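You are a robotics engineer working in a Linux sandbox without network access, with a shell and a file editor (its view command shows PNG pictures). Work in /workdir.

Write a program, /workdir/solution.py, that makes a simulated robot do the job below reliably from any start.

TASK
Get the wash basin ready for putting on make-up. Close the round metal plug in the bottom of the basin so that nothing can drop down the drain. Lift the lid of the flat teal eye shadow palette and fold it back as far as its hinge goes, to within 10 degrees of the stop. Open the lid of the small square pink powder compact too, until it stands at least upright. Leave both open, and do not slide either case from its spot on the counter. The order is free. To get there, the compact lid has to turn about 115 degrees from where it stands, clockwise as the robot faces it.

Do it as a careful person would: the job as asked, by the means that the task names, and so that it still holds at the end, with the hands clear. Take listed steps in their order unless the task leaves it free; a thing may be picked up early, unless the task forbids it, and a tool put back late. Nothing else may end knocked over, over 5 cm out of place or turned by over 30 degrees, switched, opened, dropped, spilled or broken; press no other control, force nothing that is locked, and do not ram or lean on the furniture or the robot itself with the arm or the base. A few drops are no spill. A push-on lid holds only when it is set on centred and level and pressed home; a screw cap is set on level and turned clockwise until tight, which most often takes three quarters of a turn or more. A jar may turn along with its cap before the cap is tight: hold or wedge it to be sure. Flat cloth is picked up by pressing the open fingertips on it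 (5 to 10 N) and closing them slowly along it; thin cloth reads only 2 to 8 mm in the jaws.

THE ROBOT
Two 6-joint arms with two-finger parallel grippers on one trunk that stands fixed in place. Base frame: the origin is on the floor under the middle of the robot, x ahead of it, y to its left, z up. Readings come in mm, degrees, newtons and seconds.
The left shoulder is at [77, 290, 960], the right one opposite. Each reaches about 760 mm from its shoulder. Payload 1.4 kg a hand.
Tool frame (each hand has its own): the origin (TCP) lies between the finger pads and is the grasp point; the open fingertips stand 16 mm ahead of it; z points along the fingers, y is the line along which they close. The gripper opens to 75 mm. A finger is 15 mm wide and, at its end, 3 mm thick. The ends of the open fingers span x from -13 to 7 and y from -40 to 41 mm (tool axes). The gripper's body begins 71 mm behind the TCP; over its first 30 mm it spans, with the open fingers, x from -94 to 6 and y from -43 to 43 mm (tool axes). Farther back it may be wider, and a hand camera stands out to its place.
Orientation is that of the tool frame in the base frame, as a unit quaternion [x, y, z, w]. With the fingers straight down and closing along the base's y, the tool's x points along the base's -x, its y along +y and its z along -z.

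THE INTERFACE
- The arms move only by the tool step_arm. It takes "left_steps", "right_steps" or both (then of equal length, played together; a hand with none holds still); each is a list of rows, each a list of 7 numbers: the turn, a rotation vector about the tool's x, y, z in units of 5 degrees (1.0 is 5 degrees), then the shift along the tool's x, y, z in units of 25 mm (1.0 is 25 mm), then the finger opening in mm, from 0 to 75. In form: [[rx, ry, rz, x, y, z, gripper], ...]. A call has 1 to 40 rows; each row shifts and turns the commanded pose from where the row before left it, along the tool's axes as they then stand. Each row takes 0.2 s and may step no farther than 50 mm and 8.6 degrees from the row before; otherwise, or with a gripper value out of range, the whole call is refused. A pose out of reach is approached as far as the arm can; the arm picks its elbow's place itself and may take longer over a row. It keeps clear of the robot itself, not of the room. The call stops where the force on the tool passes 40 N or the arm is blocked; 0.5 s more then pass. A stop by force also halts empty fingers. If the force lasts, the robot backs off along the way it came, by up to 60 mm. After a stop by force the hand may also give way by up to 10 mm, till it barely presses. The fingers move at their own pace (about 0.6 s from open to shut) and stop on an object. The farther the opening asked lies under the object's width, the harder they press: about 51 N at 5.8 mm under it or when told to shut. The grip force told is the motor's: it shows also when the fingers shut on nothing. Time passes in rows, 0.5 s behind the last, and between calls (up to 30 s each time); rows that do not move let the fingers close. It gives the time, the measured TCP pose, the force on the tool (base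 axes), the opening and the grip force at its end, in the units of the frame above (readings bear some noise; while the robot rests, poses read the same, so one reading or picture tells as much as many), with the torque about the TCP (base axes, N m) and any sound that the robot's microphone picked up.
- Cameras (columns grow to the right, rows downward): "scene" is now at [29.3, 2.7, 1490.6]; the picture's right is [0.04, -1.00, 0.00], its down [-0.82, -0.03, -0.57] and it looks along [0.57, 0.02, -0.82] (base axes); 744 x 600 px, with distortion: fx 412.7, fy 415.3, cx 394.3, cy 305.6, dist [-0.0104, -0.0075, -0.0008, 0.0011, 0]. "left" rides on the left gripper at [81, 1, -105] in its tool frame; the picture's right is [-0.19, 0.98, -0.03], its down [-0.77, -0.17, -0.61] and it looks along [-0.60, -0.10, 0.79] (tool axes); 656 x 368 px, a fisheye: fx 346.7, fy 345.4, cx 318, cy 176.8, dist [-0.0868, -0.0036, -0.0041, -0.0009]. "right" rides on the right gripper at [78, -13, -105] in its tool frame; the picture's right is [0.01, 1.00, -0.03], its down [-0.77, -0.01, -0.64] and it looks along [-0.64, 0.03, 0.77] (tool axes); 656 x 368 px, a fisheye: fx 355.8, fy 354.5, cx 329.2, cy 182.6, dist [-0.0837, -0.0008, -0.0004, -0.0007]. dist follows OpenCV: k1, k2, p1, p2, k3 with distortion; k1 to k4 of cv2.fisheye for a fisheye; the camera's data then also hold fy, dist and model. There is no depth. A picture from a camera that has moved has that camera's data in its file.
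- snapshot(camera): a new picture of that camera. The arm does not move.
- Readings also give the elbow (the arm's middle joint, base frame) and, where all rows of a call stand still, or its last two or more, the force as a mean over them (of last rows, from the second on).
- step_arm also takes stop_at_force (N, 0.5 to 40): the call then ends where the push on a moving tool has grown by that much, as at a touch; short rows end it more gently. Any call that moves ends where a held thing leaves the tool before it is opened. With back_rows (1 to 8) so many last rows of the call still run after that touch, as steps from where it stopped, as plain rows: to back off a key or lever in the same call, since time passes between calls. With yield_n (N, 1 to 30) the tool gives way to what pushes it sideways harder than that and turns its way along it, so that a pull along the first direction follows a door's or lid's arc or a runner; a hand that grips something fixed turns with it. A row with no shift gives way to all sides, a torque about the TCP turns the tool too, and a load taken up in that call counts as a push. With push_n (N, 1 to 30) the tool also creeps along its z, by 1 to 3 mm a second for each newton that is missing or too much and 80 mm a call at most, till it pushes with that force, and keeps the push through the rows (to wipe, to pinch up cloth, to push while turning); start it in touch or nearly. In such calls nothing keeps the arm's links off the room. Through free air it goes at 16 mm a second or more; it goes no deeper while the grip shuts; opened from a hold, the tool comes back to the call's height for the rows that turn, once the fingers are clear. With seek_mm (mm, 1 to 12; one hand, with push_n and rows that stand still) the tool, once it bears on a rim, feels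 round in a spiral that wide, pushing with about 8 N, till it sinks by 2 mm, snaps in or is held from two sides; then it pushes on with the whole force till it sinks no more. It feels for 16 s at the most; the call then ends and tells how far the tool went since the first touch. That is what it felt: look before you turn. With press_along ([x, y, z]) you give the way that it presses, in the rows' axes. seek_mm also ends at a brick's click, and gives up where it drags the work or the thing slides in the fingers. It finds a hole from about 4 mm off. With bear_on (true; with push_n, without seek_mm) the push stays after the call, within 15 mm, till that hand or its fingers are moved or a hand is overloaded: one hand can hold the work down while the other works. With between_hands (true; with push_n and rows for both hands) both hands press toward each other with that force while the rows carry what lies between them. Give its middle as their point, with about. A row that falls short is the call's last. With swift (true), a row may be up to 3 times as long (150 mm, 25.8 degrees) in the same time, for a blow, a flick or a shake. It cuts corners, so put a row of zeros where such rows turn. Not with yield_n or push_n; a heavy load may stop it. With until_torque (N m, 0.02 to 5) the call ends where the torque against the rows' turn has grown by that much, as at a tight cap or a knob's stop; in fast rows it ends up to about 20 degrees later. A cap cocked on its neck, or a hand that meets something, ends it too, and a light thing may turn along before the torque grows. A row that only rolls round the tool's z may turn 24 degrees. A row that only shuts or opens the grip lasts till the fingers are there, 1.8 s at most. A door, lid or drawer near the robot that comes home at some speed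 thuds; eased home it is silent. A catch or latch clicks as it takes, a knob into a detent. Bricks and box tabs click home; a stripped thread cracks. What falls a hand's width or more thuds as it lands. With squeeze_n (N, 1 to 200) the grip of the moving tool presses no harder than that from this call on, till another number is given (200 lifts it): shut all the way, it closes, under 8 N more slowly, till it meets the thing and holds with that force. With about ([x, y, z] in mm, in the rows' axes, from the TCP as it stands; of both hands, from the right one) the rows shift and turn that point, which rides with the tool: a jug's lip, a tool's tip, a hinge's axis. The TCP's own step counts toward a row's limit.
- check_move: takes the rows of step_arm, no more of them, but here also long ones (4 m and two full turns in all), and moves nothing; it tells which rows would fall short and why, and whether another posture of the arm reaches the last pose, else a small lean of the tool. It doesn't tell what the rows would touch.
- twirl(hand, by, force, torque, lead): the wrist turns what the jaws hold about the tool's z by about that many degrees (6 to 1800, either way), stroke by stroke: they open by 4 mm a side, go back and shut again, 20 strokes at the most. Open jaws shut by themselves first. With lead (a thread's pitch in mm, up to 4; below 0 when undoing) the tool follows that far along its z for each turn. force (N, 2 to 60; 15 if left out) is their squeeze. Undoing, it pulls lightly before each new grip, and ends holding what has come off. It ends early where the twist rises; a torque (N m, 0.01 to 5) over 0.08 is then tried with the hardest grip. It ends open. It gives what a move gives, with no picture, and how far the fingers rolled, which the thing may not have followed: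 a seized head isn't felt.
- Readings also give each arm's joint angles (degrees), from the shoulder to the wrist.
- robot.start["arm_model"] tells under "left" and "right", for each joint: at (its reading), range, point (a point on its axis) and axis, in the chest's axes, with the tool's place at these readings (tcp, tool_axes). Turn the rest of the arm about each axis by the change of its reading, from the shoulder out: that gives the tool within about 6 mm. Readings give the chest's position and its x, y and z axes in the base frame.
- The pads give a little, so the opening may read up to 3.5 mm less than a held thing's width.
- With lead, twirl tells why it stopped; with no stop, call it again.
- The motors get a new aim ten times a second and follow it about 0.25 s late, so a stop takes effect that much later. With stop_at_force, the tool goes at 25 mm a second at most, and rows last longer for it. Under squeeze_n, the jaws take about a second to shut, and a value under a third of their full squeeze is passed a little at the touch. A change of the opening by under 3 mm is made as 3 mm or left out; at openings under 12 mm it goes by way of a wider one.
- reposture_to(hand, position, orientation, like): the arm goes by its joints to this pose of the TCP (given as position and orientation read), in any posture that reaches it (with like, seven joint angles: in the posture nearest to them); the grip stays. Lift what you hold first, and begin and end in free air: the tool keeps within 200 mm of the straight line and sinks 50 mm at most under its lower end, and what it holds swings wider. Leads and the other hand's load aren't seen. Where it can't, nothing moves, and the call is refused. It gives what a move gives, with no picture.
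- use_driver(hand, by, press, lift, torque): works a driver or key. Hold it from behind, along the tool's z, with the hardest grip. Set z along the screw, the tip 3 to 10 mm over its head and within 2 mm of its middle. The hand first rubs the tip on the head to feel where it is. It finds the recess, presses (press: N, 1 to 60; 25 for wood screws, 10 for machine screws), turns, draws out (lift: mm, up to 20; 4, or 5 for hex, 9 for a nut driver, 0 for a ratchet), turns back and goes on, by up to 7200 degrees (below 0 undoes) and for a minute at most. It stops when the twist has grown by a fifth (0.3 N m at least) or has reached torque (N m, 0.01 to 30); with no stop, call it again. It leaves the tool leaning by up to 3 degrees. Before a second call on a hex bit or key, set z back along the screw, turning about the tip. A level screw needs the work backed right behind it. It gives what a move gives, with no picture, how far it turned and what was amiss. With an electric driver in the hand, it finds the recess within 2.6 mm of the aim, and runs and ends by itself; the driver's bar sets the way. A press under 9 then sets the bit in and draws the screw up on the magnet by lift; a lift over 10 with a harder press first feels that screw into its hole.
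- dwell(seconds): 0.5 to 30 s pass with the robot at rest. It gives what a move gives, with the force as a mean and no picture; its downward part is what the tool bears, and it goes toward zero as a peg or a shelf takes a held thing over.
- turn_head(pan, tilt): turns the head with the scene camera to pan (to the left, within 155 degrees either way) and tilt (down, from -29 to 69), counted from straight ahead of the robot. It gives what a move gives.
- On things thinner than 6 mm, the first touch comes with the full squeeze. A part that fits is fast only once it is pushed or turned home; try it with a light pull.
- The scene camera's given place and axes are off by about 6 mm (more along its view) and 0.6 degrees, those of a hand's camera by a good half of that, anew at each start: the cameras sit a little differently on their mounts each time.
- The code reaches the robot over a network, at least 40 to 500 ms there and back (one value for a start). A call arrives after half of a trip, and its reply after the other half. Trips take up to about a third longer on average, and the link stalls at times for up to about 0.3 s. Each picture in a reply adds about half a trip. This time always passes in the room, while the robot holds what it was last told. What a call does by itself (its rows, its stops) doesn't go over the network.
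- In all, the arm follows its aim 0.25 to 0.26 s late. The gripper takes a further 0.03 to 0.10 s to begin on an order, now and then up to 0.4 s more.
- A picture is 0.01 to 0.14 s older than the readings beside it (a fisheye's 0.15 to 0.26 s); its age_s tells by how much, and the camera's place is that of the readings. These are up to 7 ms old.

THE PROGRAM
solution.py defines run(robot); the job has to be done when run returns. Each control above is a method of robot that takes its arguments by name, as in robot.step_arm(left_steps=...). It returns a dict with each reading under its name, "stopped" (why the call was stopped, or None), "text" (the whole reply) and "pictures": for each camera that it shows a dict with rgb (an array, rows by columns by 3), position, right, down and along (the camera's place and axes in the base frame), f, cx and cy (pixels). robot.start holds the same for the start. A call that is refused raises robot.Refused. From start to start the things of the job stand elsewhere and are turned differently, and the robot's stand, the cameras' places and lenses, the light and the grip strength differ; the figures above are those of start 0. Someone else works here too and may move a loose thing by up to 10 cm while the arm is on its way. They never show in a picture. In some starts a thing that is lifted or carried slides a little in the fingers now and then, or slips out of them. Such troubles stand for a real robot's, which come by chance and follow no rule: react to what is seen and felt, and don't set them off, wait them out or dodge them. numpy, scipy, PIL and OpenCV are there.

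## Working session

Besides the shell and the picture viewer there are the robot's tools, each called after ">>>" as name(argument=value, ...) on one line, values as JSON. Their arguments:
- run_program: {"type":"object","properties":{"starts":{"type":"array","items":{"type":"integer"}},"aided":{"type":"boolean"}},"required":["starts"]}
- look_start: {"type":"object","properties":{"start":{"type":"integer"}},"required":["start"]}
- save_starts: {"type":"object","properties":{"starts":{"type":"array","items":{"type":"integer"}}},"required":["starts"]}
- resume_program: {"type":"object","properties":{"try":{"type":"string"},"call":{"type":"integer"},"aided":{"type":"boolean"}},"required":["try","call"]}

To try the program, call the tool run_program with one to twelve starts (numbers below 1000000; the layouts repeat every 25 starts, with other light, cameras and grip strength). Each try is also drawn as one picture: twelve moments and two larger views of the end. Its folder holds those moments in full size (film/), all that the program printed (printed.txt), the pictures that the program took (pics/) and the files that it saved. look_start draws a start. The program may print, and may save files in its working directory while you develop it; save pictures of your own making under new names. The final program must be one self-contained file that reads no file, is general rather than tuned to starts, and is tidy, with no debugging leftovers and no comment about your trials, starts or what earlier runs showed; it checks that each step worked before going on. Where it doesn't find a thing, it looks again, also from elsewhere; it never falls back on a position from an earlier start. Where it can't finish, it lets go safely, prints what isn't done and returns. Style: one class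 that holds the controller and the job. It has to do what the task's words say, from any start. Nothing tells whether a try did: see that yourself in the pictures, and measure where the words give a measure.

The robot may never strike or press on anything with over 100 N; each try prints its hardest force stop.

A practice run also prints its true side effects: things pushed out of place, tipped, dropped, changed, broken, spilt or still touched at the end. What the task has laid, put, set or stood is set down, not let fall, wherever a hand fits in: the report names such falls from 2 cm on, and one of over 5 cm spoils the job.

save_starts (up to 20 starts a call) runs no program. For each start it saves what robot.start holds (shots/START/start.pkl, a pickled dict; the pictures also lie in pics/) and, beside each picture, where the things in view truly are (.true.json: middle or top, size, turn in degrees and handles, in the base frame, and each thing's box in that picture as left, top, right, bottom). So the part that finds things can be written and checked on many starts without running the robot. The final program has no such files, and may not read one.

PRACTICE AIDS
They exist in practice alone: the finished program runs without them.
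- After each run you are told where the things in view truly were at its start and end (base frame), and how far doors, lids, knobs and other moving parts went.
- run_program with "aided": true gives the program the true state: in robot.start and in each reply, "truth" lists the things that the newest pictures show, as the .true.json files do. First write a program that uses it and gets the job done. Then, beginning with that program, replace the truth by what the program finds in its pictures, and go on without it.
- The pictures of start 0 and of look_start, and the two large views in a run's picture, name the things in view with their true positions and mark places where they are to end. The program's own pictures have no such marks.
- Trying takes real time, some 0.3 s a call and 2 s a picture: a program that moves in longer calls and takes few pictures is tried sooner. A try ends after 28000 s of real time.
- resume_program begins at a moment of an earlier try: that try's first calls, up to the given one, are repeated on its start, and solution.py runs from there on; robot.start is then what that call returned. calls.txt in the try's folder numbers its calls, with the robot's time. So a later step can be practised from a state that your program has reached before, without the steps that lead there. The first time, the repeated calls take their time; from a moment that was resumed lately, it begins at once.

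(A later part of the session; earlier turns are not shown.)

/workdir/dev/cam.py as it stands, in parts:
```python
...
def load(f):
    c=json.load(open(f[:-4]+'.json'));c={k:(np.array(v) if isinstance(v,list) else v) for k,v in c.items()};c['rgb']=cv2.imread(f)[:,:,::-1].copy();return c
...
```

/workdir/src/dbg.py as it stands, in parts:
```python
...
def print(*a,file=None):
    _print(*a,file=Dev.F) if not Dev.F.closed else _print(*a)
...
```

>>> run_program(starts=[0,10,12,13,14,15], aided=true)

```text
start 0: the program ran to its end; ended at 921 s after 484 calls; force stops 0; side effects: none; picture: runs/070_start0/film.png
truly, at the start (base frame, mm): basin stopper middle [588.0, -122.0, 700.0], slid to 14.0 (shut 0.0, open 14.0); compact lid middle [731.0, 101.0, 814.0], turned to -0.0 degrees (shut 0.0, open 115.0); compact lid middle [321.0, -78.0, 814.0], turned to -0.0 degrees (shut 0.0, open 115.0); powder compact middle [321.0, -77.0, 803.0], turned 6.0 degrees; soap pump middle [504.0, -322.0, 972.0], slid to -0.0 (shut 0.0, open 12.0); soap bottle middle [500.0, -328.0, 875.0], turned -155.0 degrees; small rubber duck middle [571.0, -343.0, 1058.0], turned -171.0 degrees; bath soap box middle [526.0, -393.0, 1054.0], turned -141.0 degrees; tip-out tray middle [490.0, 59.0, 664.0], turned to -0.0 degrees (shut 0.0, open 40.0); cold basin tap middle [621.0, -293.0, 846.0], turned to 0.0 degrees (shut 0.0, open 120.0); toothbrush middle [619.0, -344.0, 1129.0], turned -51.0 degrees; drain lift rod middle [674.0, -271.0, 869.0], slid to -0.0 (shut 0.0, open 20.0); hot basin tap middle [706.0, -223.0, 846.0], turned to 0.0 degrees (shut 0.0, open 120.0)
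truly, at the end (base frame, mm): basin stopper middle [588.0, -122.0, 686.0], slid to -0.0 (shut 0.0, open 14.0); compact lid middle [759.0, 46.0, 843.0], turned to 115.0 degrees (shut 0.0, open 115.0); compact lid middle [316.0, -35.0, 839.0], turned to 102.7 degrees (shut 0.0, open 115.0); toothbrush middle [619.0, -344.0, 1129.0], turned -51.0 degrees; bathroom light switch middle [672.0, 297.0, 1202.0], turned to 50.0 degrees (shut 0.0, open 50.0); small rubber duck middle [571.0, -343.0, 1058.0], turned -171.0 degrees; bath soap box middle [526.0, -393.0, 1054.0], turned -141.0 degrees; fan switch middle [705.0, 257.0, 1193.0], turned to -0.0 degrees (shut 0.0, open 50.0); soap pump middle [504.0, -322.0, 972.0], slid to -0.0 (shut 0.0, open 12.0); right mirror door middle [490.0, -367.0, 1728.0], slid to 0.0 (shut 0.0, open 225.0)
truly, parts that move: basin stopper slides from 0 (shut) to 14 (open) mm: 14 at the start, -0 to 14 on the way, -0 at the end; compact lid turns from 0 (shut) to 115 (open) degrees: -0 at the start, -0 to -0 on the way, -0 at the end; compact lid turns from 0 (shut) to 115 (open) degrees: -0 at the start, -0 to -0 on the way, -0 at the end; soap pump slides from 0 (shut) to 12 (open) mm: -0 at the start, -0 to -0 on the way, -0 at the end; tip-out tray turns from 0 (shut) to 40 (open) degrees: -0 at the start, -0 to -0 on the way, -0 at the end; cold basin tap turns from 0 (shut) to 120 (open) degrees: 0 at the start, 0 to 0 on the way, 0 at the end; drain lift rod slides from 0 (shut) to 20 (open) mm: -0 at the start, -0 to 20 on the way, 20 at the end; hot basin tap turns from 0 (shut) to 120 (open) degrees: 0 at the start, 0 to 0 on the way, 0 at the end

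start 10: the program ran to its end; ended at 736 s after 447 calls; force stops 0; side effects: none; picture: runs/070_start10/film.png
truly, at the start (base frame, mm): basin stopper middle [619.0, -71.0, 708.0], slid to 14.0 (shut 0.0, open 14.0); compact lid middle [701.0, 201.0, 820.0], turned to -0.0 degrees (shut 0.0, open 115.0); compact lid middle [364.0, -104.0, 820.0], turned to -0.0 degrees (shut 0.0, open 115.0); powder compact middle [364.0, -104.0, 811.0], turned -133.0 degrees; tip-out tray middle [508.0, 103.0, 672.0], turned to -0.0 degrees (shut 0.0, open 40.0); soap pump middle [589.0, -265.0, 980.0], slid to -0.0 (shut 0.0, open 12.0); soap bottle middle [583.0, -270.0, 882.0], turned -173.0 degrees; bath soap box middle [576.0, -346.0, 1062.0], turned -137.0 degrees; small rubber duck middle [617.0, -292.0, 1066.0], turned -167.0 degrees; eye shadow palette middle [701.0, 201.0, 811.0], turned -164.0 degrees
truly, at the end (base frame, mm): basin stopper middle [619.0, -71.0, 694.0], slid to 0.0 (shut 0.0, open 14.0); compact lid middle [721.0, 150.0, 847.0], turned to 115.0 degrees (shut 0.0, open 115.0); compact lid middle [390.0, -118.0, 841.0], turned to 114.9 degrees (shut 0.0, open 115.0); bathroom light switch middle [672.0, 353.0, 1210.0], turned to 50.0 degrees (shut 0.0, open 50.0); fan switch middle [708.0, 315.0, 1201.0], turned to -0.0 degrees (shut 0.0, open 50.0); toothbrush middle [665.0, -290.0, 1137.0], turned -47.0 degrees; bath soap box middle [576.0, -346.0, 1062.0], turned -137.0 degrees; right mirror door middle [538.0, -322.0, 1735.0], slid to 0.0 (shut 0.0, open 225.0); small rubber duck middle [617.0, -292.0, 1066.0], turned -167.0 degrees
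truly, parts that move: basin stopper slides from 0 (shut) to 14 (open) mm: 14 at the start, -0 to 14 on the way, 0 at the end; compact lid turns from 0 (shut) to 115 (open) degrees: -0 at the start, -0 to -0 on the way, -0 at the end; compact lid turns from 0 (shut) to 115 (open) degrees: -0 at the start, -0 to -0 on the way, -0 at the end; tip-out tray turns from 0 (shut) to 40 (open) degrees: -0 at the start, -0 to -0 on the way, -0 at the end; soap pump slides from 0 (shut) to 12 (open) mm: -0 at the start, -0 to -0 on the way, -0 at the end; bathroom light switch turns from 0 (shut) to 50 (open) degrees: 50 at the start, 50 to 50 on the way, 50 at the end; fan switch turns from 0 (shut) to 50 (open) degrees: -0 at the start, -0 to -0 on the way, -0 at the end; right mirror door slides from 0 (shut) to 225 (open) mm: 0 at the start, 0 to 0 on the way, 0 at the end

start 12: the program ran to its end; ended at 809 s after 494 calls; force stops 0; side effects: none; picture: runs/070_start12/film.png
truly, at the start (base frame, mm): basin stopper middle [627.0, -5.0, 702.0], slid to 14.0 (shut 0.0, open 14.0); compact lid middle [675.0, 276.0, 815.0], turned to -0.0 degrees (shut 0.0, open 115.0); compact lid middle [433.0, -132.0, 814.0], turned to -0.0 degrees (shut 0.0, open 115.0); powder compact middle [434.0, -132.0, 805.0], turned -71.0 degrees; soap pump middle [600.0, -232.0, 974.0], slid to -0.0 (shut 0.0, open 12.0); soap bottle middle [593.0, -235.0, 877.0], turned 174.0 degrees; bath soap box middle [623.0, -284.0, 1057.0], turned -129.0 degrees; small rubber duck middle [656.0, -225.0, 1060.0], turned -159.0 degrees; tip-out tray middle [494.0, 152.0, 666.0], turned to -0.0 degrees (shut 0.0, open 40.0); eye shadow palette middle [675.0, 276.0, 805.0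], turned 27.0 degrees; cold basin tap middle [695.0, -166.0, 848.0], turned to 0.0 degrees (shut 0.0, open 120.0); bathroom light switch middle [623.0, 422.0, 1204.0], turned to 50.0 degrees (shut 0.0, open 50.0); toothbrush middle [703.0, -216.0, 1132.0], turned -39.0 degrees; fan switch middle [664.0, 389.0, 1195.0], turned to -0.0 degrees (shut 0.0, open 50.0); sprayer trigger middle [384.0, -439.0, 686.0], turned to -0.0 degrees (shut 0.0, open 9.0)
truly, at the end (base frame, mm): basin stopper middle [627.0, -5.0, 688.0], slid to -0.0 (shut 0.0, open 14.0); compact lid middle [639.0, 325.0, 843.0], turned to 114.9 degrees (shut 0.0, open 115.0); compact lid middle [455.0, -121.0, 838.0], turned to 76.7 degrees (shut 0.0, open 115.0); bath soap box middle [623.0, -284.0, 1057.0], turned -129.0 degrees; toothbrush middle [703.0, -216.0, 1132.0], turned -39.0 degrees; bathroom light switch middle [623.0, 422.0, 1204.0], turned to 50.0 degrees (shut 0.0, open 50.0); small rubber duck middle [656.0, -225.0, 1060.0], turned -159.0 degrees; fan switch middle [664.0, 389.0, 1195.0], turned to -0.0 degrees (shut 0.0, open 50.0)
truly, parts that move: basin stopper slides from 0 (shut) to 14 (open) mm: 14 at the start, -0 to 14 on the way, -0 at the end; compact lid turns from 0 (shut) to 115 (open) degrees: -0 at the start, -0 to -0 on the way, -0 at the end; compact lid turns from 0 (shut) to 115 (open) degrees: -0 at the start, -0 to -0 on the way, -0 at the end; soap pump slides from 0 (shut) to 12 (open) mm: -0 at the start, -0 to -0 on the way, -0 at the end; tip-out tray turns from 0 (shut) to 40 (open) degrees: -0 at the start, -0 to -0 on the way, -0 at the end; cold basin tap turns from 0 (shut) to 120 (open) degrees: 0 at the start, 0 to 0 on the way, 0 at the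 end; bathroom light switch turns from 0 (shut) to 50 (open) degrees: 50 at the start, 50 to 50 on the way, 50 at the end; fan switch turns from 0 (shut) to 50 (open) degrees: -0 at the start, -0 to -0 on the way, -0 at the end

start 13: the program ran to its end; ended at 997 s after 500 calls; force stops 3, the hardest at 40 N; side effects: none; picture: runs/070_start13/film.png
truly, at the start (base frame, mm): basin stopper middle [592.0, -40.0, 704.0], slid to 14.0 (shut 0.0, open 14.0); compact lid middle [680.0, 248.0, 817.0], turned to -0.0 degrees (shut 0.0, open 115.0); compact lid middle [363.0, -113.0, 816.0], turned to -0.0 degrees (shut 0.0, open 115.0); framed picture middle [163.0, -705.0, 923.0], turned -137.0 degrees; body lotion bottle middle [98.0, -615.0, 842.0], turned -101.0 degrees; sprayer trigger middle [277.0, -446.0, 688.0], turned to -0.0 degrees (shut 0.0, open 9.0); bidet sprayer middle [308.0, -464.0, 668.0], turned 133.0 degrees; bath soap box middle [550.0, -315.0, 1058.0], turned -137.0 degrees; flush lever middle [153.0, -450.0, 688.0], turned to -0.0 degrees (shut 0.0, open 32.0); soap pump middle [542.0, -267.0, 976.0], slid to -0.0 (shut 0.0, open 12.0); soap bottle middle [542.0, -275.0, 878.0], turned -123.0 degrees; powder compact middle [364.0, -113.0, 807.0], turned -132.0 degrees; tank lid middle [103.0, -654.0, 741.0], turned 133.0 degrees; small rubber duck middle [591.0, -261.0, 1062.0], turned -167.0 degrees; tip-out tray middle [481.0, 134.0, 668.0], turned to -0.0 degrees (shut 0.0, open 40.0); toothbrush middle [638.0, -259.0, 1133.0], turned -47.0 degrees
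truly, at the end (base frame, mm): basin stopper middle [592.0, -40.0, 690.0], slid to -0.0 (shut 0.0, open 14.0); compact lid middle [641.0, 209.0, 845.0], turned to 115.0 degrees (shut 0.0, open 115.0); compact lid middle [381.0, -132.0, 840.0], turned to 97.8 degrees (shut 0.0, open 115.0); bathroom light switch middle [645.0, 384.0, 1206.0], turned to 50.0 degrees (shut 0.0, open 50.0); fan switch middle [681.0, 346.0, 1197.0], turned to -0.0 degrees (shut 0.0, open 50.0); right mirror door middle [512.0, -291.0, 1731.0], slid to 0.0 (shut 0.0, open 225.0); toothbrush middle [638.0, -259.0, 1133.0], turned -47.0 degrees; bath soap box middle [550.0, -315.0, 1058.0], turned -137.0 degrees; small rubber duck middle [591.0, -261.0, 1062.0], turned -167.0 degrees
truly, parts that move: basin stopper slides from 0 (shut) to 14 (open) mm: 14 at the start, -0 to 14 on the way, -0 at the end; compact lid turns from 0 (shut) to 115 (open) degrees: -0 at the start, -0 to -0 on the way, -0 at the end; compact lid turns from 0 (shut) to 115 (open) degrees: -0 at the start, -0 to -0 on the way, -0 at the end; sprayer trigger turns from 0 (shut) to 9 (open) degrees: -0 at the start, -0 to -0 on the way, -0 at the end; flush lever turns from 0 (shut) to 32 (open) degrees: -0 at the start, -0 to -0 on the way, -0 at the end; soap pump slides from 0 (shut) to 12 (open) mm: -0 at the start, -0 to -0 on the way, -0 at the end; tip-out tray turns from 0 (shut) to 40 (open) degrees: -0 at the start, -0 to -0 on the way, -0 at the end; bathroom light switch turns from 0 (shut) to 50 (open) degrees: 50 at the start, 50 to 50 on the way, 50 at the end

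start 14: the program ran to its end; ended at 695 s after 373 calls; force stops 1, the hardest at 41 N; side effects: none; picture: runs/070_start14/film.png
truly, at the start (base frame, mm): basin stopper middle [608.0, -11.0, 712.0], slid to 14.0 (shut 0.0, open 14.0); compact lid middle [405.0, -129.0, 824.0], turned to -0.0 degrees (shut 0.0, open 115.0); powder compact middle [405.0, -130.0, 815.0], turned -165.0 degrees; soap pump middle [551.0, -240.0, 983.0], slid to -0.0 (shut 0.0, open 12.0); tip-out tray middle [487.0, 156.0, 676.0], turned to -0.0 degrees (shut 0.0, open 40.0); soap bottle middle [548.0, -247.0, 886.0], turned -145.0 degrees; bath soap box middle [581.0, -288.0, 1066.0], turned -133.0 degrees; small rubber duck middle [619.0, -232.0, 1069.0], turned -163.0 degrees; toothbrush middle [667.0, -227.0, 1141.0], turned -43.0 degrees; cold basin tap middle [662.0, -176.0, 858.0], turned to 0.0 degrees (shut 0.0, open 120.0)
truly, at the end (base frame, mm): basin stopper middle [608.0, -11.0, 698.0], slid to 0.0 (shut 0.0, open 14.0); compact lid middle [729.0, 190.0, 849.0], turned to 114.7 degrees (shut 0.0, open 115.0); compact lid middle [413.0, -172.0, 845.0], turned to 115.0 degrees (shut 0.0, open 115.0); bathroom light switch middle [637.0, 415.0, 1214.0], turned to 50.0 degrees (shut 0.0, open 50.0); toothbrush middle [667.0, -227.0, 1141.0], turned -43.0 degrees; fan switch middle [674.0, 379.0, 1205.0], turned to -0.0 degrees (shut 0.0, open 50.0); bath soap box middle [581.0, -288.0, 1066.0], turned -133.0 degrees; small rubber duck middle [619.0, -232.0, 1069.0], turned -163.0 degrees; soap pump middle [551.0, -240.0, 983.0], slid to -0.0 (shut 0.0, open 12.0); right mirror door middle [542.0, -266.0, 1739.0], slid to 0.0 (shut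 0.0, open 225.0)
truly, parts that move: basin stopper slides from 0 (shut) to 14 (open) mm: 14 at the start, -0 to 14 on the way, 0 at the end; compact lid turns from 0 (shut) to 115 (open) degrees: -0 at the start, -0 to -0 on the way, -0 at the end; soap pump slides from 0 (shut) to 12 (open) mm: -0 at the start, -0 to -0 on the way, -0 at the end; tip-out tray turns from 0 (shut) to 40 (open) degrees: -0 at the start, -0 to -0 on the way, -0 at the end; cold basin tap turns from 0 (shut) to 120 (open) degrees: 0 at the start, 0 to 0 on the way, 0 at the end; bathroom light switch turns from 0 (shut) to 50 (open) degrees: 50 at the start, 50 to 50 on the way, 50 at the end; compact lid turns from 0 (shut) to 115 (open) degrees: -0 at the start, -0 to -0 on the way, 0 at the end; compact lid turns from 0 (shut) to 115 (open) degrees: -0 at the start, -0 to -0 on the way, -0 at the end

start 15: the program ran to its end; ended at 592 s after 380 calls; force stops 0; side effects: none; picture: runs/070_start15/film.png
truly, at the start (base frame, mm): basin stopper middle [636.0, -109.0, 702.0], slid to 14.0 (shut 0.0, open 14.0); compact lid middle [730.0, 193.0, 814.0], turned to -0.0 degrees (shut 0.0, open 115.0); compact lid middle [369.0, -129.0, 815.0], turned to -0.0 degrees (shut 0.0, open 115.0); body lotion bottle middle [149.0, -703.0, 841.0], turned -150.0 degrees; sprayer trigger middle [312.0, -508.0, 686.0], turned to -0.0 degrees (shut 0.0, open 9.0); flush lever middle [188.0, -510.0, 686.0], turned to -0.0 degrees (shut 0.0, open 32.0); framed picture middle [192.0, -765.0, 921.0], turned -138.0 degrees; bidet sprayer middle [343.0, -527.0, 666.0], turned 132.0 degrees; soap pump middle [549.0, -321.0, 974.0], slid to -0.0 (shut 0.0, open 12.0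); powder compact middle [369.0, -129.0, 805.0], turned -3.0 degrees; soap bottle middle [547.0, -328.0, 876.0], turned -137.0 degrees; bath soap box middle [588.0, -384.0, 1056.0], turned -138.0 degrees; tank lid middle [134.0, -712.0, 739.0], turned 132.0 degrees; small rubber duck middle [630.0, -330.0, 1060.0], turned -168.0 degrees; tip-out tray middle [529.0, 67.0, 666.0], turned to -0.0 degrees (shut 0.0, open 40.0)
truly, at the end (base frame, mm): basin stopper middle [636.0, -109.0, 688.0], slid to 0.0 (shut 0.0, open 14.0); compact lid middle [703.0, 149.0, 841.0], turned to 113.6 degrees (shut 0.0, open 115.0); compact lid middle [369.0, -86.0, 839.0], turned to 105.2 degrees (shut 0.0, open 115.0); bathroom light switch middle [698.0, 313.0, 1204.0], turned to 50.0 degrees (shut 0.0, open 50.0); fan switch middle [733.0, 275.0, 1195.0], turned to -0.0 degrees (shut 0.0, open 50.0); toothbrush middle [678.0, -329.0, 1131.0], turned -48.0 degrees
truly, parts that move: basin stopper slides from 0 (shut) to 14 (open) mm: 14 at the start, -0 to 14 on the way, 0 at the end; compact lid turns from 0 (shut) to 115 (open) degrees: -0 at the start, -0 to -0 on the way, -0 at the end; compact lid turns from 0 (shut) to 115 (open) degrees: -0 at the start, -0 to -0 on the way, -0 at the end; sprayer trigger turns from 0 (shut) to 9 (open) degrees: -0 at the start, -0 to -0 on the way, -0 at the end; flush lever turns from 0 (shut) to 32 (open) degrees: -0 at the start, -0 to -0 on the way, -0 at the end; soap pump slides from 0 (shut) to 12 (open) mm: -0 at the start, -0 to -0 on the way, -0 at the end; tip-out tray turns from 0 (shut) to 40 (open) degrees: -0 at the start, -0 to -0 on the way, -0 at the end; bathroom light switch turns from 0 (shut) to 50 (open) degrees: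 50 at the start, 50 to 50 on the way, 50 at the end
```

```bash
cd /workdir && dev/tr 070
```

```text
== runs/070_start0 484 920.6 s step_arm
ROOM [-12.    0.4   3. ] 0.2
SETTING (0, 0, 1) 103 8
DOWN compact 103 lid 103 true 102.7 off [-1.  3.  0.] yaw 0.0
SETTING (0, 60, -1) 62 -16
DOWN palette 62 lid 63 true 65.1 off [  8. -10.   0.] yaw 0.8
DOWN palette 65.00141039853241 lid 53 true 43.8 off [-7.  9.  0.] yaw -0.5
DOWN palette 54.613756289220596 lid 52 true 48.9 off [ 12. -11.   0.] yaw 0.8
DOWN palette 53.50830459098477 lid 54 true 52.4 off [ 4. -3.  0.] yaw -3.1
== runs/070_start10 447 736.0 s step_arm
ROOM [-6.   5.5 -5. ] 0.1
SETTING (0, 5, -1) 103 18
DOWN compact 103 lid 111 true 107.2 off [  5. -10.   0.] yaw 0.4
DOWN compact 113.3502351507863 lid 114 true 111.1 off [-11.  11.   0.] yaw 0.4
DOWN compact 116.37387659169153 lid 117 true 114.9 off [-6. 12.  0.] yaw 12.7
SETTING (np.float64(-51.431846075627575), 60, -1) 119 2
Trying again, as the right hand has missed the palette.
363 TEXT stopped in row 12 (left hand): the held thing left the tool; the commanded pose is now the measured one
Trying again, as the palette has slipped from a hand.
Trying again, as the lid doesn't stand as expected.
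DOWN palette 119 lid 115 true 115.0 off [ 6. -1.  0.] yaw 0.0
== runs/070_start12 494 808.7 s step_arm
ROOM [3.9 5.2 1. ] 0.4
SETTING (0, -15, -1) 75 -6
Trying again, as the left hand has missed the compact.
Trying again, as the left hand has missed the compact.
105 TEXT left hand out of reach, approached as far as the arm can: row 16 (row 16: the arm can't take that pose from this posture; short by 36.0 mm and 5.0 deg
Trying again, as the left hand has missed the compact.
Trying again, as the left hand has missed the compact.
Trying again, as the left hand has missed the compact.
Trying again, as the left hand has missed the compact.
Trying again, as the left hand has missed the compact.
Trying again, as the left hand has missed the compact.
DOWN compact 0.0 lid 0 true -0.0 off [  5. -10.   0.] yaw -3.1
Trying again: opening the compact, as the hands don't get the lid open.
SETTING (0, -20, -1) 75 -7
DOWN compact 75 lid 76 true 76.5 off [1. 3. 0.] yaw 1.1
387 TEXT left hand out of reach, approached as far as the arm can: row 10 (row 10: the arm can't take that pose from this posture; short by 3.0 mm and 0.0 degr
SETTING (0, -55, 1) 119 20
DOWN palette 119 lid 113 true 114.9 off [-11.   2.   0.] yaw 5.1
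== runs/070_start13 500 997.4 s step_arm
ROOM [15.6  3.3 -1. ] -0.4
75 TEXT stopped in row 14 (right hand): the force on the tool passed its limit at 40 N (the readings are from after the stop); the commanded pose is now the m
Trying again: closing the plug, as the right arm is in something's way.
95 TEXT stopped in row 24 (right hand): the force on the tool passed its limit at 40 N (the readings are from after the stop); the commanded pose is now the m
Trying again: closing the plug, as the right arm is in something's way.
129 TEXT stopped in row 15 (right hand): the force on the tool passed its limit at 40 N (the readings are from after the stop); the commanded pose is now the m
Not done: closing the plug, as the right arm is in something's way.
SETTING (0, 0, -1) 88 -2
197 TEXT stopped in row 16 (right hand): the held thing left the tool; the commanded pose is now the measured one
Trying again, as the compact has slipped from a hand.
Trying again, as the right camera has lost the compact.
Trying again, as the lid doesn't stand as expected.
Trying again, as the lid doesn't stand as expected.
DOWN compact 88 lid 93 true 90.0 off [ 4. -5.  0.] yaw 0.8
DOWN compact 97.29653440581254 lid 104 true 97.8 off [-8.  3.  0.] yaw -3.2
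SETTING (0, 20, -1) 119 23
416 TEXT stopped in row 7 (left hand): the held thing left the tool; the commanded pose is now the measured one
Trying again, as the palette has slipped from a hand.
Trying again, as the lid doesn't stand as expected.
DOWN palette 119 lid 117 true 115.0 off [ 0. -2.  0.] yaw -1.2
== runs/070_start14 373 695.2 s step_arm
ROOM [-0.8  0.8 -9. ] -0.1
29 TEXT stopped in row 1 (left hand): the force on the tool passed its limit at 41 N (the readings are from after the stop); the commanded pose is now the mea
Trying again: closing the plug, as the plug doesn't stay down.
SETTING (0, 50, -1) 119 18
DOWN compact 119 lid 111 true 115.0 off [-3. -2.  0.] yaw 2.9
SETTING (0, 55, -1) 119 20
DOWN palette 119 lid 114 true 114.7 off [ 1. -1.  0.] yaw -0.2
== runs/070_start15 380 592.0 s step_arm
ROOM [4.5 2.6 1. ] 0.8
SETTING (0, -10, 1) 103 18
DOWN compact 103 lid 106 true 105.2 off [-2.  3.  0.] yaw 0.0
SETTING (0, 45, -1) 119 20
Trying again, as the right hand has missed the palette.
DOWN palette 119 lid 110 true 115.0 off [ 9. -7.  0.] yaw 0.0
DOWN palette 112.29942465519632 lid 113 true 113.6 off [ 1. -2.  0.] yaw -1.7
```

```bash
cd /workdir && cat runs/070_start12/track.txt | cut -c1-130 | awk 'NR<=62 || (NR>=150 && NR<=215)'; cat dev/fits.py
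```

```text
ROOM [3.9 5.2 1. ] 0.4
MARK plug 17 8.4
MARK compact 44 58.0
47 r sup 0.88 k0.955 L0 [-48.4  29.5  87.8] y [ 24  51 -10] 75.1 -0.0
TAKE compact right [0.  1.9 7. ] [-34.2   0.  -94. ] score 22
51 r sup 1.00 k0.955 L0 [-2.   0.4 73. ] y [ 3 57  1] 75.1 -0.0
53 r sup 1.00 k0.955 L0 [ 1.1  2.3 68.4] y [ 0 57  1] 75.1 -0.0
55 r sup 1.00 k0.955 L0 [ 0.4  1.4 49.2] y [ 0 57  0] 75.1 -0.0
57 r sup 1.00 k0.955 L0 [ 0.3  0.4 34.2] y [-1 57  0] 75.1 -0.0
59 r sup 1.00 k0.955 L0 [-0.5  1.6  7.1] y [-1 57  1] 75.1 -0.0
62 r sup 0.84 k0.941 L0 [-0.5  1.4  5. ] y [ 0 57  0] 54.5 -0.0
MARK up64 64 92.2
SETTING (0, -15, -1) 75 -6
66 r sup 0.86 k0.941 L0 [-0.5  1.3  5.3] y [ 0 57  0] 54.5 -0.0
68 r sup 0.95 k0.941 L0 [-0.4  1.3  6.6] y [-1 57  0] 54.5 -0.0
TAKE compact left [21.  -0.1  5.4] [-55.9   2.2  82.9] score 29
70 l sup 0.93 k0.941 L0 [ 70.1  -3.1 -43.6] y [-6 57  0] 75.1 -0.0
73 l sup 0.91 k0.941 L0 [ 28.    4.  -52.3] y [ 1 57 -2] 75.1 -0.0
75 l sup 0.87 k0.941 L0 [ 27.6  -0.8 -30.7] y [ 1 57 -2] 75.1 -0.0
77 l sup 0.83 k0.941 L0 [ 24.5   0.2 -16.2] y [ 0 57 -1] 75.1 -0.0
81 l sup 0.87 k0.941 L0 [23.2  0.3  2. ] y [ 0 57 -2] 75.1 -0.0
Trying again, as the left hand has missed the compact.
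85 r sup 0.93 k0.941 L0 [-0.4  1.2  5.8] y [ 0 57  0] 54.5 -0.0
88 r sup 0.97 k0.941 L0 [-0.5  1.3  6.7] y [-1 57  1] 54.5 -0.0
TAKE compact left [21.  -0.1  5.4] [-55.9   2.2  82.9] score 31
90 l sup 0.95 k0.941 L0 [ 68.2  -6.5 -41.4] y [-6 57 -2] 75.1 -0.0
92 l sup 0.94 k0.941 L0 [ 31.4   4.1 -53.7] y [ 1 57 -2] 75.1 -0.0
94 l sup 0.88 k0.941 L0 [ 26.7   0.5 -32.2] y [ 1 57 -2] 75.1 -0.0
98 l sup 0.86 k0.941 L0 [ 23.7   0.9 -17.5] y [ 1 57 -1] 75.1 -0.0
100 l sup 0.93 k0.941 L0 [21.7  0.3  0.9] y [ 0 57 -1] 75.1 -0.0
Trying again, as the left hand has missed the compact.
104 r sup 0.97 k0.941 L0 [-0.4  1.3  5.7] y [ 0 57  0] 54.5 -0.0
105 TEXT left hand out of reach, approached as far as the arm can: row 16 (row 16: the arm can't take that pose from this posture;
108 r sup 0.97 k0.941 L0 [-0.4  1.4  6.5] y [ 0 57  1] 54.5 -0.0
TAKE compact left [21.  -0.1  5.4] [-55.9   2.2  82.9] score 32
110 l sup 0.96 k0.941 L0 [ 70.2  -6.6 -38.1] y [-7 57  0] 75.1 -0.0
112 l sup 0.92 k0.941 L0 [ 31.4   3.  -51.1] y [ 0 57 -3] 75.1 -0.0
114 l sup 0.88 k0.941 L0 [ 26.    0.2 -33.5] y [ 1 57 -3] 75.1 -0.0
116 l sup 0.85 k0.941 L0 [ 23.   -0.7 -18.3] y [ 0 57 -2] 75.1 -0.0
119 l sup 0.85 k0.941 L0 [23.2 -0.2  1.7] y [ 0 57 -2] 75.1 -0.0
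Trying again, as the left hand has missed the compact.
123 r sup 0.97 k0.941 L0 [-0.4  1.4  5.5] y [ 0 57  1] 54.5 -0.0
126 r sup 0.95 k0.941 L0 [-0.4  1.4  6.5] y [-1 57  0] 54.5 -0.0
TAKE compact left [21.  -0.1  5.4] [-55.9   2.2  82.9] score 31
128 l sup 0.95 k0.941 L0 [ 70.3  -8.6 -41.2] y [-7 57  0] 75.1 -0.0
130 l sup 0.95 k0.941 L0 [ 33.6   1.4 -48.2] y [ 0 57 -2] 75.1 -0.0
132 l sup 0.91 k0.941 L0 [ 25.2   0.9 -33.6] y [ 1 57 -2] 75.1 -0.0
134 l sup 0.82 k0.941 L0 [ 24.1  -0.3 -18.4] y [ 0 57 -2] 75.1 -0.0
136 l sup 0.89 k0.941 L0 [23.4  0.7  2.8] y [ 0 57 -3] 75.1 -0.0
Trying again, as the left hand has missed the compact.
140 r sup 0.90 k0.941 L0 [-0.3  1.5  5.5] y [ 0 57  1] 54.4 -0.0
143 r sup 0.94 k0.941 L0 [-0.4  1.4  6.6] y [-1 57  0] 54.4 -0.0
TAKE compact left [21.  -0.1  5.4] [-55.9   2.2  82.9] score 32
145 l sup 0.95 k0.941 L0 [ 71.   -7.5 -42.5] y [-6 57  0] 75.1 -0.0
147 l sup 0.94 k0.941 L0 [ 32.9   0.8 -48.6] y [-1 57 -2] 75.1 -0.0
149 l sup 0.92 k0.941 L0 [ 24.5   0.5 -32.9] y [ 1 57 -2] 75.1 -0.0
153 l sup 0.91 k0.941 L0 [ 24.5  -0.3 -19.6] y [-1 57 -2] 75.1 -0.0
155 l sup 0.88 k0.941 L0 [21.8  0.4  2.1] y [ 0 57 -2] 75.1 -0.0
Trying again, as the left hand has missed the compact.
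159 r sup 0.89 k0.941 L0 [-0.4  1.4  5.4] y [ 0 57  0] 54.4 -0.0
162 r sup 0.93 k0.941 L0 [-0.4  1.3  6.6] y [ 0 57  0] 54.4 -0.0
TAKE compact left [21.  -0.1  5.4] [-55.9   2.2  82.9] score 32
365 l sup 0.99 k1.020 L0 [45.8 -7.  48.8] y [ 0 56 11] 74.7 -0.0
369 l sup 0.97 k1.020 L0 [25.  -0.8 37.4] y [ 0 56 10] 74.7 -0.0
372 l sup 0.87 k1.020 L0 [25.  -7.7 21.9] y [ 0 56 11] 74.7 -0.0
375 l sup 0.82 k1.020 L0 [23.8 -0.  19.9] y [ 1 56 12] 74.7 -0.0
379 l sup 0.57 k1.020 L0 [22.9  0.6  6.2] y [ 1 57 -2] 74.3 -0.0
383 l sup 0.57 k1.020 L0 [22.5  1.4  4.6] y [ 1 57  0] 74.5 -0.0
386 l sup 0.57 k1.016 L0 [22.9 -0.3  4.4] y [ 2 57  0] 70.4 -0.0
387 TEXT left hand out of reach, approached as far as the arm can: row 10 (row 10: the arm can't take that pose from this posture;
MARK up388 388 647.9
SETTING (0, -55, 1) 119 20
390 l sup 0.57 k1.016 L0 [22.2 -0.2  5.3] y [ 1 57 -1] 70.4 0.0
392 l sup 0.66 k1.016 L0 [22.3 -0.5  4.9] y [ 1 57 -1] 70.4 -0.0
TAKE palette right [-17.   -0.1   7.2] [-29.2   2.5  95.6] score 33
394 r sup 0.69 k1.016 L0 [-39.  -24.5 -67.8] y [ -5  56 -12] 74.5 -0.0
397 r sup 0.94 k1.016 L0 [-22.4 -10.7 -52.9] y [ 1 56 -9] 74.5 -0.0
399 r sup 0.84 k1.016 L0 [-19.6  -7.  -33.5] y [  0  56 -11] 74.5 -0.0
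403 r sup 0.83 k1.016 L0 [-18.   -1.5 -19. ] y [  1  56 -11] 74.5 -0.0
406 r sup 0.81 k1.016 L0 [-18.5  -1.1  -0.3] y [  0  56 -11] 74.5 -0.0
410 r sup 0.80 k1.016 L0 [-19.1   0.4  -1.3] y [  0  56 -11] 74.5 -0.0
412 r sup 0.77 k1.016 L0 [-17.3   1.6   6.4] y [-1 57 -2] 74.5 -0.0
416 r sup 0.78 k1.016 L0 [-17.    1.7   6.8] y [ 0 57 -1] 74.5 -0.0
419 r sup 0.78 k1.016 L0 [-17.2  -0.1   6.8] y [ 0 57 -1] 70.4 -0.0
422 r sup 0.74 k1.016 L0 [-17.2  -0.1   6.9] y [ 0 57 -1] 70.4 -0.0
425 r sup 0.88 k1.016 L0 [-17.3  -0.2   6.3] y [ 0 57 -2] 70.4 0.0
TAKE palette left [22.  -0.1 14.7] [-55.9   2.9 -82.9] score 33
427 l sup 1.00 k1.016 L0 [22.1 -4.1 88.1] y [ 7 56 12] 75.1 0.0
429 l sup 1.00 k1.016 L0 [  6.1 -11.8  67.8] y [ 0 56 10] 75.1 0.0
431 l sup 1.00 k1.016 L0 [12.3 -6.8 51.1] y [-1 56 11] 75.1 0.0
433 l sup 1.00 k1.016 L0 [21.4 -3.1 39.4] y [ 0 56 11] 75.1 0.0
435 l sup 1.00 k1.016 L0 [21.8 -4.  22.2] y [ 0 56 11] 75.1 0.0
438 l sup 1.00 k1.016 L0 [23.4  0.6 20.5] y [ 2 56 11] 75.1 0.0
441 l sup 0.98 k1.016 L0 [19.8  1.9 14.1] y [ 0 57  2] 75.1 0.0
445 l sup 0.95 k1.016 L0 [22.3  2.1 14. ] y [ 0 57  1] 75.1 0.0
448 l sup 0.87 k1.016 L0 [21.9  0.1 14. ] y [ 0 57  1] 70.4 0.0
452 r sup 0.81 k1.016 L59 [-17.2  -0.    6.5] y [-1 57 -3] 70.4 68.4
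455 r sup 0.79 k1.016 L59 [-17.1   0.1   7.3] y [ 0 57 -1] 70.4 68.4
TAKE palette left [  0.  -13.4  57.7] [-81.9 -28.7 -49.7] score 31
457 l sup 0.57 k1.016 L68 [141.4   9.1  62.2] y [  1  48 -31] 75.1 68.5
460 l sup 0.67 k1.016 L67 [126.2 -17.7  62.2] y [ -1  53 -22] 40.0 68.5
462 l sup 0.66 k1.016 L67 [ 93.7 -19.   64.3] y [ -1  53 -23] 40.0 68.5
464 l sup 0.71 k1.016 L65 [ 56.4 -20.6  63.1] y [ -1  52 -24] 40.0 68.5
468 l sup 0.74 k1.016 L65 [ 27.2 -15.5  58.9] y [ -1  52 -25] 40.0 68.6
472 l sup 0.74 k1.016 L65 [  5.  -22.8  61.3] y [ -3  52 -24] 40.0 68.7
475 l sup 0.56 k1.016 L68 [ -7.  -24.9  56.7] y [ -1  53 -22] 5.6 70.8
MARK down479 479 782.4
481 l sup 0.82 k1.016 L114 [  3.2 -57.7  49.7] y [ 0 52 23] 5.2 115.0
490 l sup 0.26 k1.016 L113 [ 60.8 -85.9 104.9] y [ 0 50 27] 40.3 114.9
DOWN palette 119 lid 113 true 114.9 off [-11.   2.   0.] yaw 5.1
492 s sup 0.55 k1.020 L115 [-4.   8.1  0. ] y [ 6 57  0] False 114.9
# fits.py RUN [n ...] : overlays of the tracked fits
exec(open('/workdir/dev/vw.py').read())
d=dirs(sys.argv[1])[-1];V=[v for v in views(d) if (str(v.n) in sys.argv[2:] if sys.argv[2:] else hasattr(v,'guess'))];ims=[]
for v in V:
    im=bgr(v)
    if hasattr(v,'guess'): dots(im,outline(v,SimpleNamespace(**getattr(v,'fit',v.guess)))[1][::2],(0,0,255) if hasattr(v,'fit') else (0,255,255))
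    ims.append(cv2.resize(im,(520,292),interpolation=cv2.INTER_AREA) if v.fisheye else crop(im,np.array(im.shape[1::-1])/2-[0,60],520,292,.9)[0])
sheet(ims,min(3,len(ims)),[v.tag for v in V])
```

```bash
cd /workdir && cat dev/lg2.py; python - <<'P'
import pickle
L=pickle.load(open('/workdir/runs/070_start12/log.pkl','rb'))['log']
for e in L:
    if e['n'] in (60,61,82,83,101,102,120,137): print(e['n'],e['h'],e['g'])
P
grep -n 'TAKE compact\|DOWN compact\|MARK' runs/070_start12/track.txt | tail -14 | cut -c1-120; awk '/DOWN compact 75/,/MARK palette/' runs/070_start12/track.txt; python dev/fits.py 070_start12 47 59 62 81 85 100
```

```text
exec(open('/workdir/dev/vw.py').read())
d=dirs(sys.argv[1])[-1];L=pickle.load(open(d+'/log.pkl','rb'))
for e in L['log']:
    if int(sys.argv[2])<=e['n']<=int(sys.argv[3]): print(e['n'],e['h'][0],e['tool'][:3,3],'q',e['q'].round(),'lag',e['lag'],e['g'],(e['stop'] or '')[:30])
60 right 55.1
61 right 54.5
82 left 42.1
83 left 75.1
101 left 41.9
102 left 75.1
120 left 41.9
137 left 41.9
80:TAKE compact left [21.  -0.1  5.4] [-55.9   2.2  82.9] score 32
87:MARK down214 214 361.1
90:DOWN compact 0.0 lid 0 true -0.0 off [  5. -10.   0.] yaw -3.1
92:MARK compact 226 384.5
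94:TAKE compact right [0.  1.9 7.2] [-40.7   0.  -91.4] score 22
101:MARK up248 248 422.8
105:TAKE compact left [-21.   -0.1   6.9] [-29.2   2.5  95.6] score 29
114:TAKE compact right [ 0.   2.  13.1] [-55.9  -2.9 -82.9] score 21
123:TAKE compact right [  0.  -11.   43.2] [-34.2 -47.  -81.4] score 23
131:MARK down317 317 535.5
134:DOWN compact 75 lid 76 true 76.5 off [1. 3. 0.] yaw 1.1
145:MARK palette 354 597.5
158:MARK up388 388 647.9
194:MARK down479 479 782.4
DOWN compact 75 lid 76 true 76.5 off [1. 3. 0.] yaw 1.1
329 s sup 0.91 k0.955 L74 [-1.6  2.2 -0. ] y [ 3 57  0] False 76.5
331 r sup 0.75 k0.955 L78 [-24.2  38.2  97.3] y [  2  45 -35] 74.7 76.5
333 r sup 0.74 k0.955 L77 [-17.9  36.4  87.6] y [  0  44 -36] 0.0 76.5
335 r sup 0.82 k0.955 L78 [-17.3  25.2  73.7] y [  0  45 -35] 0.0 76.5
338 r sup 0.73 k0.955 L78 [-18.8  13.7  64.5] y [  1  44 -37] 0.0 76.5
342 r sup 0.72 k0.955 L78 [-4.6 -2.1 46.5] y [  0  44 -37] 0.0 76.5
346 r sup 0.70 k0.955 L78 [ -0.3 -15.5  52.3] y [  0  41 -40] 0.0 76.6
348 r sup 0.84 k0.955 L79 [ -3.  -15.7  53.7] y [ -2 -34  46] 0.0 76.8
350 r sup 0.41 k0.955 L104 [-14.8   6.2 110.9] y [ -1  45 -35] 0.0 76.7
352 s sup 0.57 k0.955 L101 [-3.3  1.3 -0. ] y [-1 57  0] False 76.7
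MARK palette 354 597.5
```

View /workdir/dev/t.png

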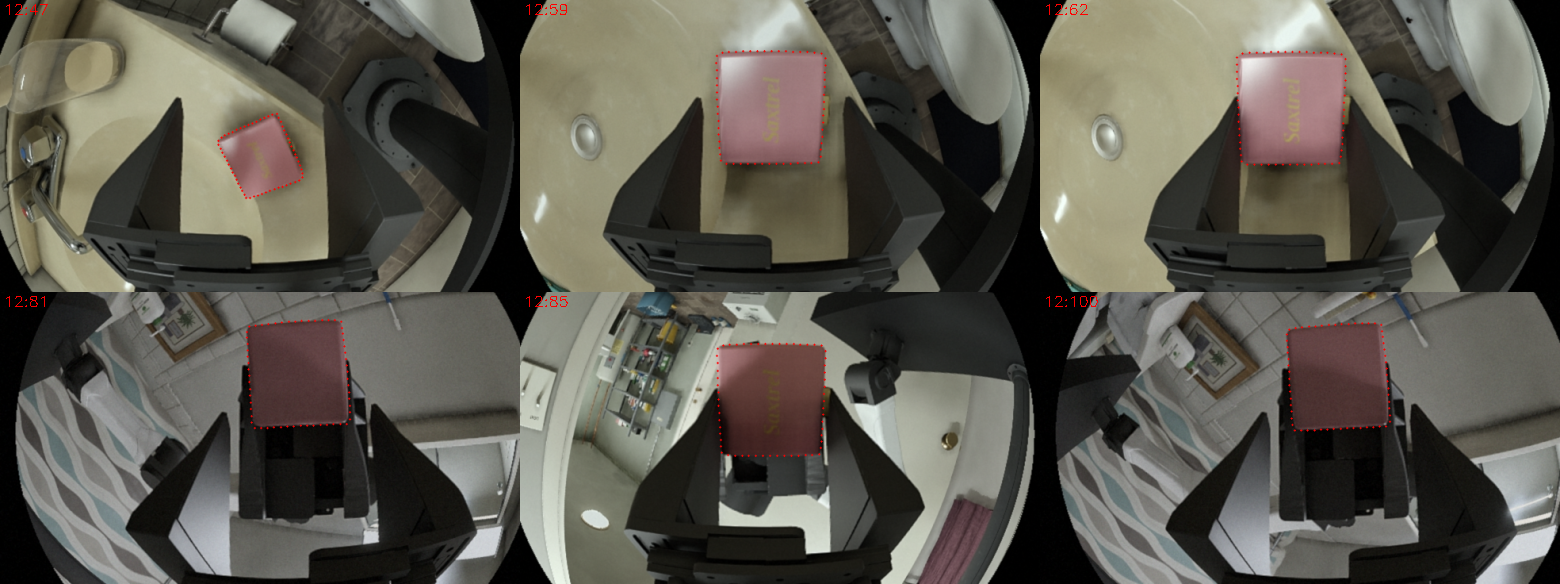

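```bash
cd /workdir && cat dev/vw.py; cat dev/sc.py; sed -n 92,131p runs/070_start12/track.txt | cut -c1-100
```

```text
import glob,pickle,sys
exec(''.join(open(f).read() for f in sorted(glob.glob('/workdir/src/[a-z]_*.py'))))
np.set_printoptions(precision=1,suppress=True,linewidth=200)
def dirs(pat): return sorted(glob.glob('/workdir/runs/'+pat+('' if '_' in pat else '_*')),key=lambda d:(d.split('_start')[0],int(d.split('start')[-1])))
def views(d):
    out=[SimpleNamespace(**v) for v in pickle.load(open(d+'/views.pkl','rb'))]
    for v in out: v.rgb=v.rgb.astype(np.float32);v.tag=d.split('start')[-1]+':'+str(v.n)
    return out
def pix(v,P): return project(v,apply(inverse(v.camera),P))
def bgr(v): return np.ascontiguousarray(v.rgb[...,::-1].astype(np.uint8))
def crop(im,c,w,h,s=1):
    M=np.array([[s,0,w/2-s*c[0]],[0,s,h/2-s*c[1]]],float);return cv2.warpAffine(im,M,(w,h),flags=cv2.INTER_CUBIC),M
def dots(im,uv,col=(0,0,255),M=None,r=1):
    for p in np.reshape(uv,(-1,2)):
        if M is not None: p=M@np.r_[p,1]
        if np.abs(p).max()<5000: cv2.circle(im,(int(round(p[0])),int(round(p[1]))),r,col,-1)
def sheet(ims,cols,tags=None,out='/workdir/dev/t.png'):
    ims=[i.copy() for i in ims]
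    for i,t in zip(ims,tags or []): cv2.putText(i,str(t),(3,14),0,.5,(0,0,255),1)
    while len(ims)%cols: ims.append(ims[0]*0)
    cv2.imwrite(out,np.vstack([np.hstack(ims[i:i+cols]) for i in range(0,len(ims),cols)]))
def true_case(v,kind):
    t=v.truth[kind[0]+'lid'];c=np.array(t['centre'],float);a=unit(np.array(t['axis'])*[1,1,0])
    s=v.truth.get('powder compact' if kind=='compact' else 'eye shadow palette',{}).get('size')
    k=s[0]/CASE_SIZE[kind][0] if s else 1
    return SimpleNamespace(kind=kind,scale=k,lid=0,frame=pose(c-15.4*k*Z,axes(Z,a)))
def show_fit(v,c,w=390,h=300,s=1.5):
    P=outline(v,c)[1];im,M=crop(bgr(v),(P.min(0)+P.max(0))/2,w,h,s);dots(im,P[::2],M=M,r=1);return im
# sc.py RUN... : the head's views of open cases, refitted
exec(open('/workdir/dev/vw.py').read())
ims=[];tags=[]
for r in sys.argv[1:]:
  for d in dirs(r):
    for v in views(d):
        if v.name=='scene' and hasattr(v,'guess'):
            g=SimpleNamespace(**v.guess)
            rough=match_case(v,g,ON_COUNTER)
            f=fit_case(v,rough,np.clip(ON_COUNTER,-5,5),(5,3,3))
            im=bgr(v);c=outline(v,g)[1].mean(0)
            im,m=crop(im,c,300,300,3.5)
            dots(im,outline(v,rough)[1][::3],(0,255,255),m);dots(im,outline(v,f)[1][::3],(0,0,255),m)
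            ims.append(im);tags.append(v.tag)
            print(v.tag,'sup %.2f'%f.support,*[(inverse(g.frame)@x.frame)[:2,3].round(1) for x in (rough,f)],rough.lid,f.lid)
sheet(ims,min(4,len(ims)),tags)
MARK compact 226 384.5
229 r sup 0.89 k0.954 L0 [-49.   25.9  87.3] y [ 21  52 -10] 75.1 -0.0
TAKE compact right [0.  1.9 7.2] [-40.7   0.  -91.4] score 22
233 r sup 1.00 k0.954 L0 [ 2.4  1.7 71.2] y [ 4 57 -1] 75.1 -0.0
235 r sup 1.00 k0.954 L0 [ 3.5  1.1 68. ] y [ 0 57  1] 75.1 -0.0
237 r sup 1.00 k0.954 L0 [ 3.4  0.9 50.5] y [-1 57  1] 75.1 -0.0
239 r sup 1.00 k0.954 L0 [ 2.2  2.5 33.9] y [-1 57 -1] 75.1 -0.0
243 r sup 1.00 k0.954 L0 [ 2.7 -0.8  8.7] y [ 0 57 -1] 75.1 -0.0
246 r sup 0.84 k0.934 L0 [2.9 1.5 3.6] y [ 0 57  1] 54.4 -0.0
MARK up248 248 422.8
SETTING (0, -20, -1) 75 -7
250 r sup 0.84 k0.934 L0 [3.1 1.5 3.7] y [ 0 57  1] 54.4 -0.0
252 r sup 0.96 k0.934 L0 [3.  1.5 5.3] y [ 0 57  2] 54.4 -0.0
TAKE compact left [-21.   -0.1   6.9] [-29.2   2.5  95.6] score 29
254 l sup 0.89 k0.934 L0 [ 14.3 -20.2 -52. ] y [-5 57 -4] 74.7 -0.0
257 l sup 0.87 k0.934 L0 [-24.7   5.7 -51.1] y [ 1 57  0] 74.7 -0.0
259 l sup 0.80 k0.934 L0 [-23.9  -0.5 -31.1] y [ 1 57  0] 74.7 -0.0
261 l sup 0.92 k0.934 L0 [-23.5   0.6 -16.2] y [ 1 57  0] 74.7 -0.0
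263 l sup 0.79 k0.934 L0 [-23.9  -0.3   6.7] y [-1 57 -2] 74.7 -0.0
266 l sup 0.77 k0.934 L0 [-22.9   0.    6.2] y [-1 57 -3] 51.7 -0.0
269 l sup 0.80 k0.934 L0 [-23.1  -0.3   4.7] y [-1 57 -3] 51.7 -0.0
272 l sup 0.89 k0.934 L0 [-23.   -0.6   4.1] y [-1 57 -4] 51.7 -0.0
TAKE compact right [ 0.   2.  13.1] [-55.9  -2.9 -82.9] score 21
274 r sup 1.00 k0.934 L0 [20.7  3.5 75.3] y [ 3 57 -4] 75.1 -0.0
276 r sup 0.96 k0.934 L0 [26.9  6.4 66.7] y [ 2 57 -2] 75.1 -0.0
278 r sup 0.96 k0.934 L0 [14.7  2.3 48.5] y [ 0 57 -2] 75.1 -0.0
282 r sup 0.96 k0.934 L0 [ 0.9  3.8 36.5] y [ 1 57 -2] 75.1 -0.0
284 r sup 0.96 k0.934 L0 [ 0.6  2.9 13.6] y [ 0 57 -1] 75.1 -0.0
287 r sup 0.93 k0.934 L0 [ 0.4  1.5 13.6] y [ 0 57 -1] 54.0 0.0
291 l sup 0.70 k0.934 L60 [-23.1   0.1   6.4] y [-1 57 -2] 51.7 59.5
294 l sup 0.69 k0.934 L60 [-23.1   0.3   6.5] y [-1 57 -2] 51.7 59.5
TAKE compact right [  0.  -11.   43.2] [-34.2 -47.  -81.4] score 23
296 r sup 0.76 k0.934 L56 [-15.6  38.   94.7] y [  5  47 -32] 74.9 59.5
298 r sup 0.76 k0.934 L55 [ 8.9 37.2 93.9] y [  0  47 -33] 39.8 59.5
301 r sup 0.73 k0.934 L56 [ 3.1 23.3 89.6] y [  2  47 -32] 39.8 59.5
303 r sup 0.67 k0.934 L54 [-3.6 15.  73.2] y [  1  47 -32] 39.8 59.4
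307 r sup 0.67 k0.934 L54 [-2.6  5.  62.5] y [  0  46 -35] 39.8 59.4
310 r sup 0.64 k0.934 L53 [-2.9 -6.7 42.6] y [  0  46 -35] 39.8 59.4
313 r sup 0.57 k0.934 L55 [-0.4 -7.  44.5] y [  0  47 -33] 4.9 58.7
MARK down317 317 535.5
```

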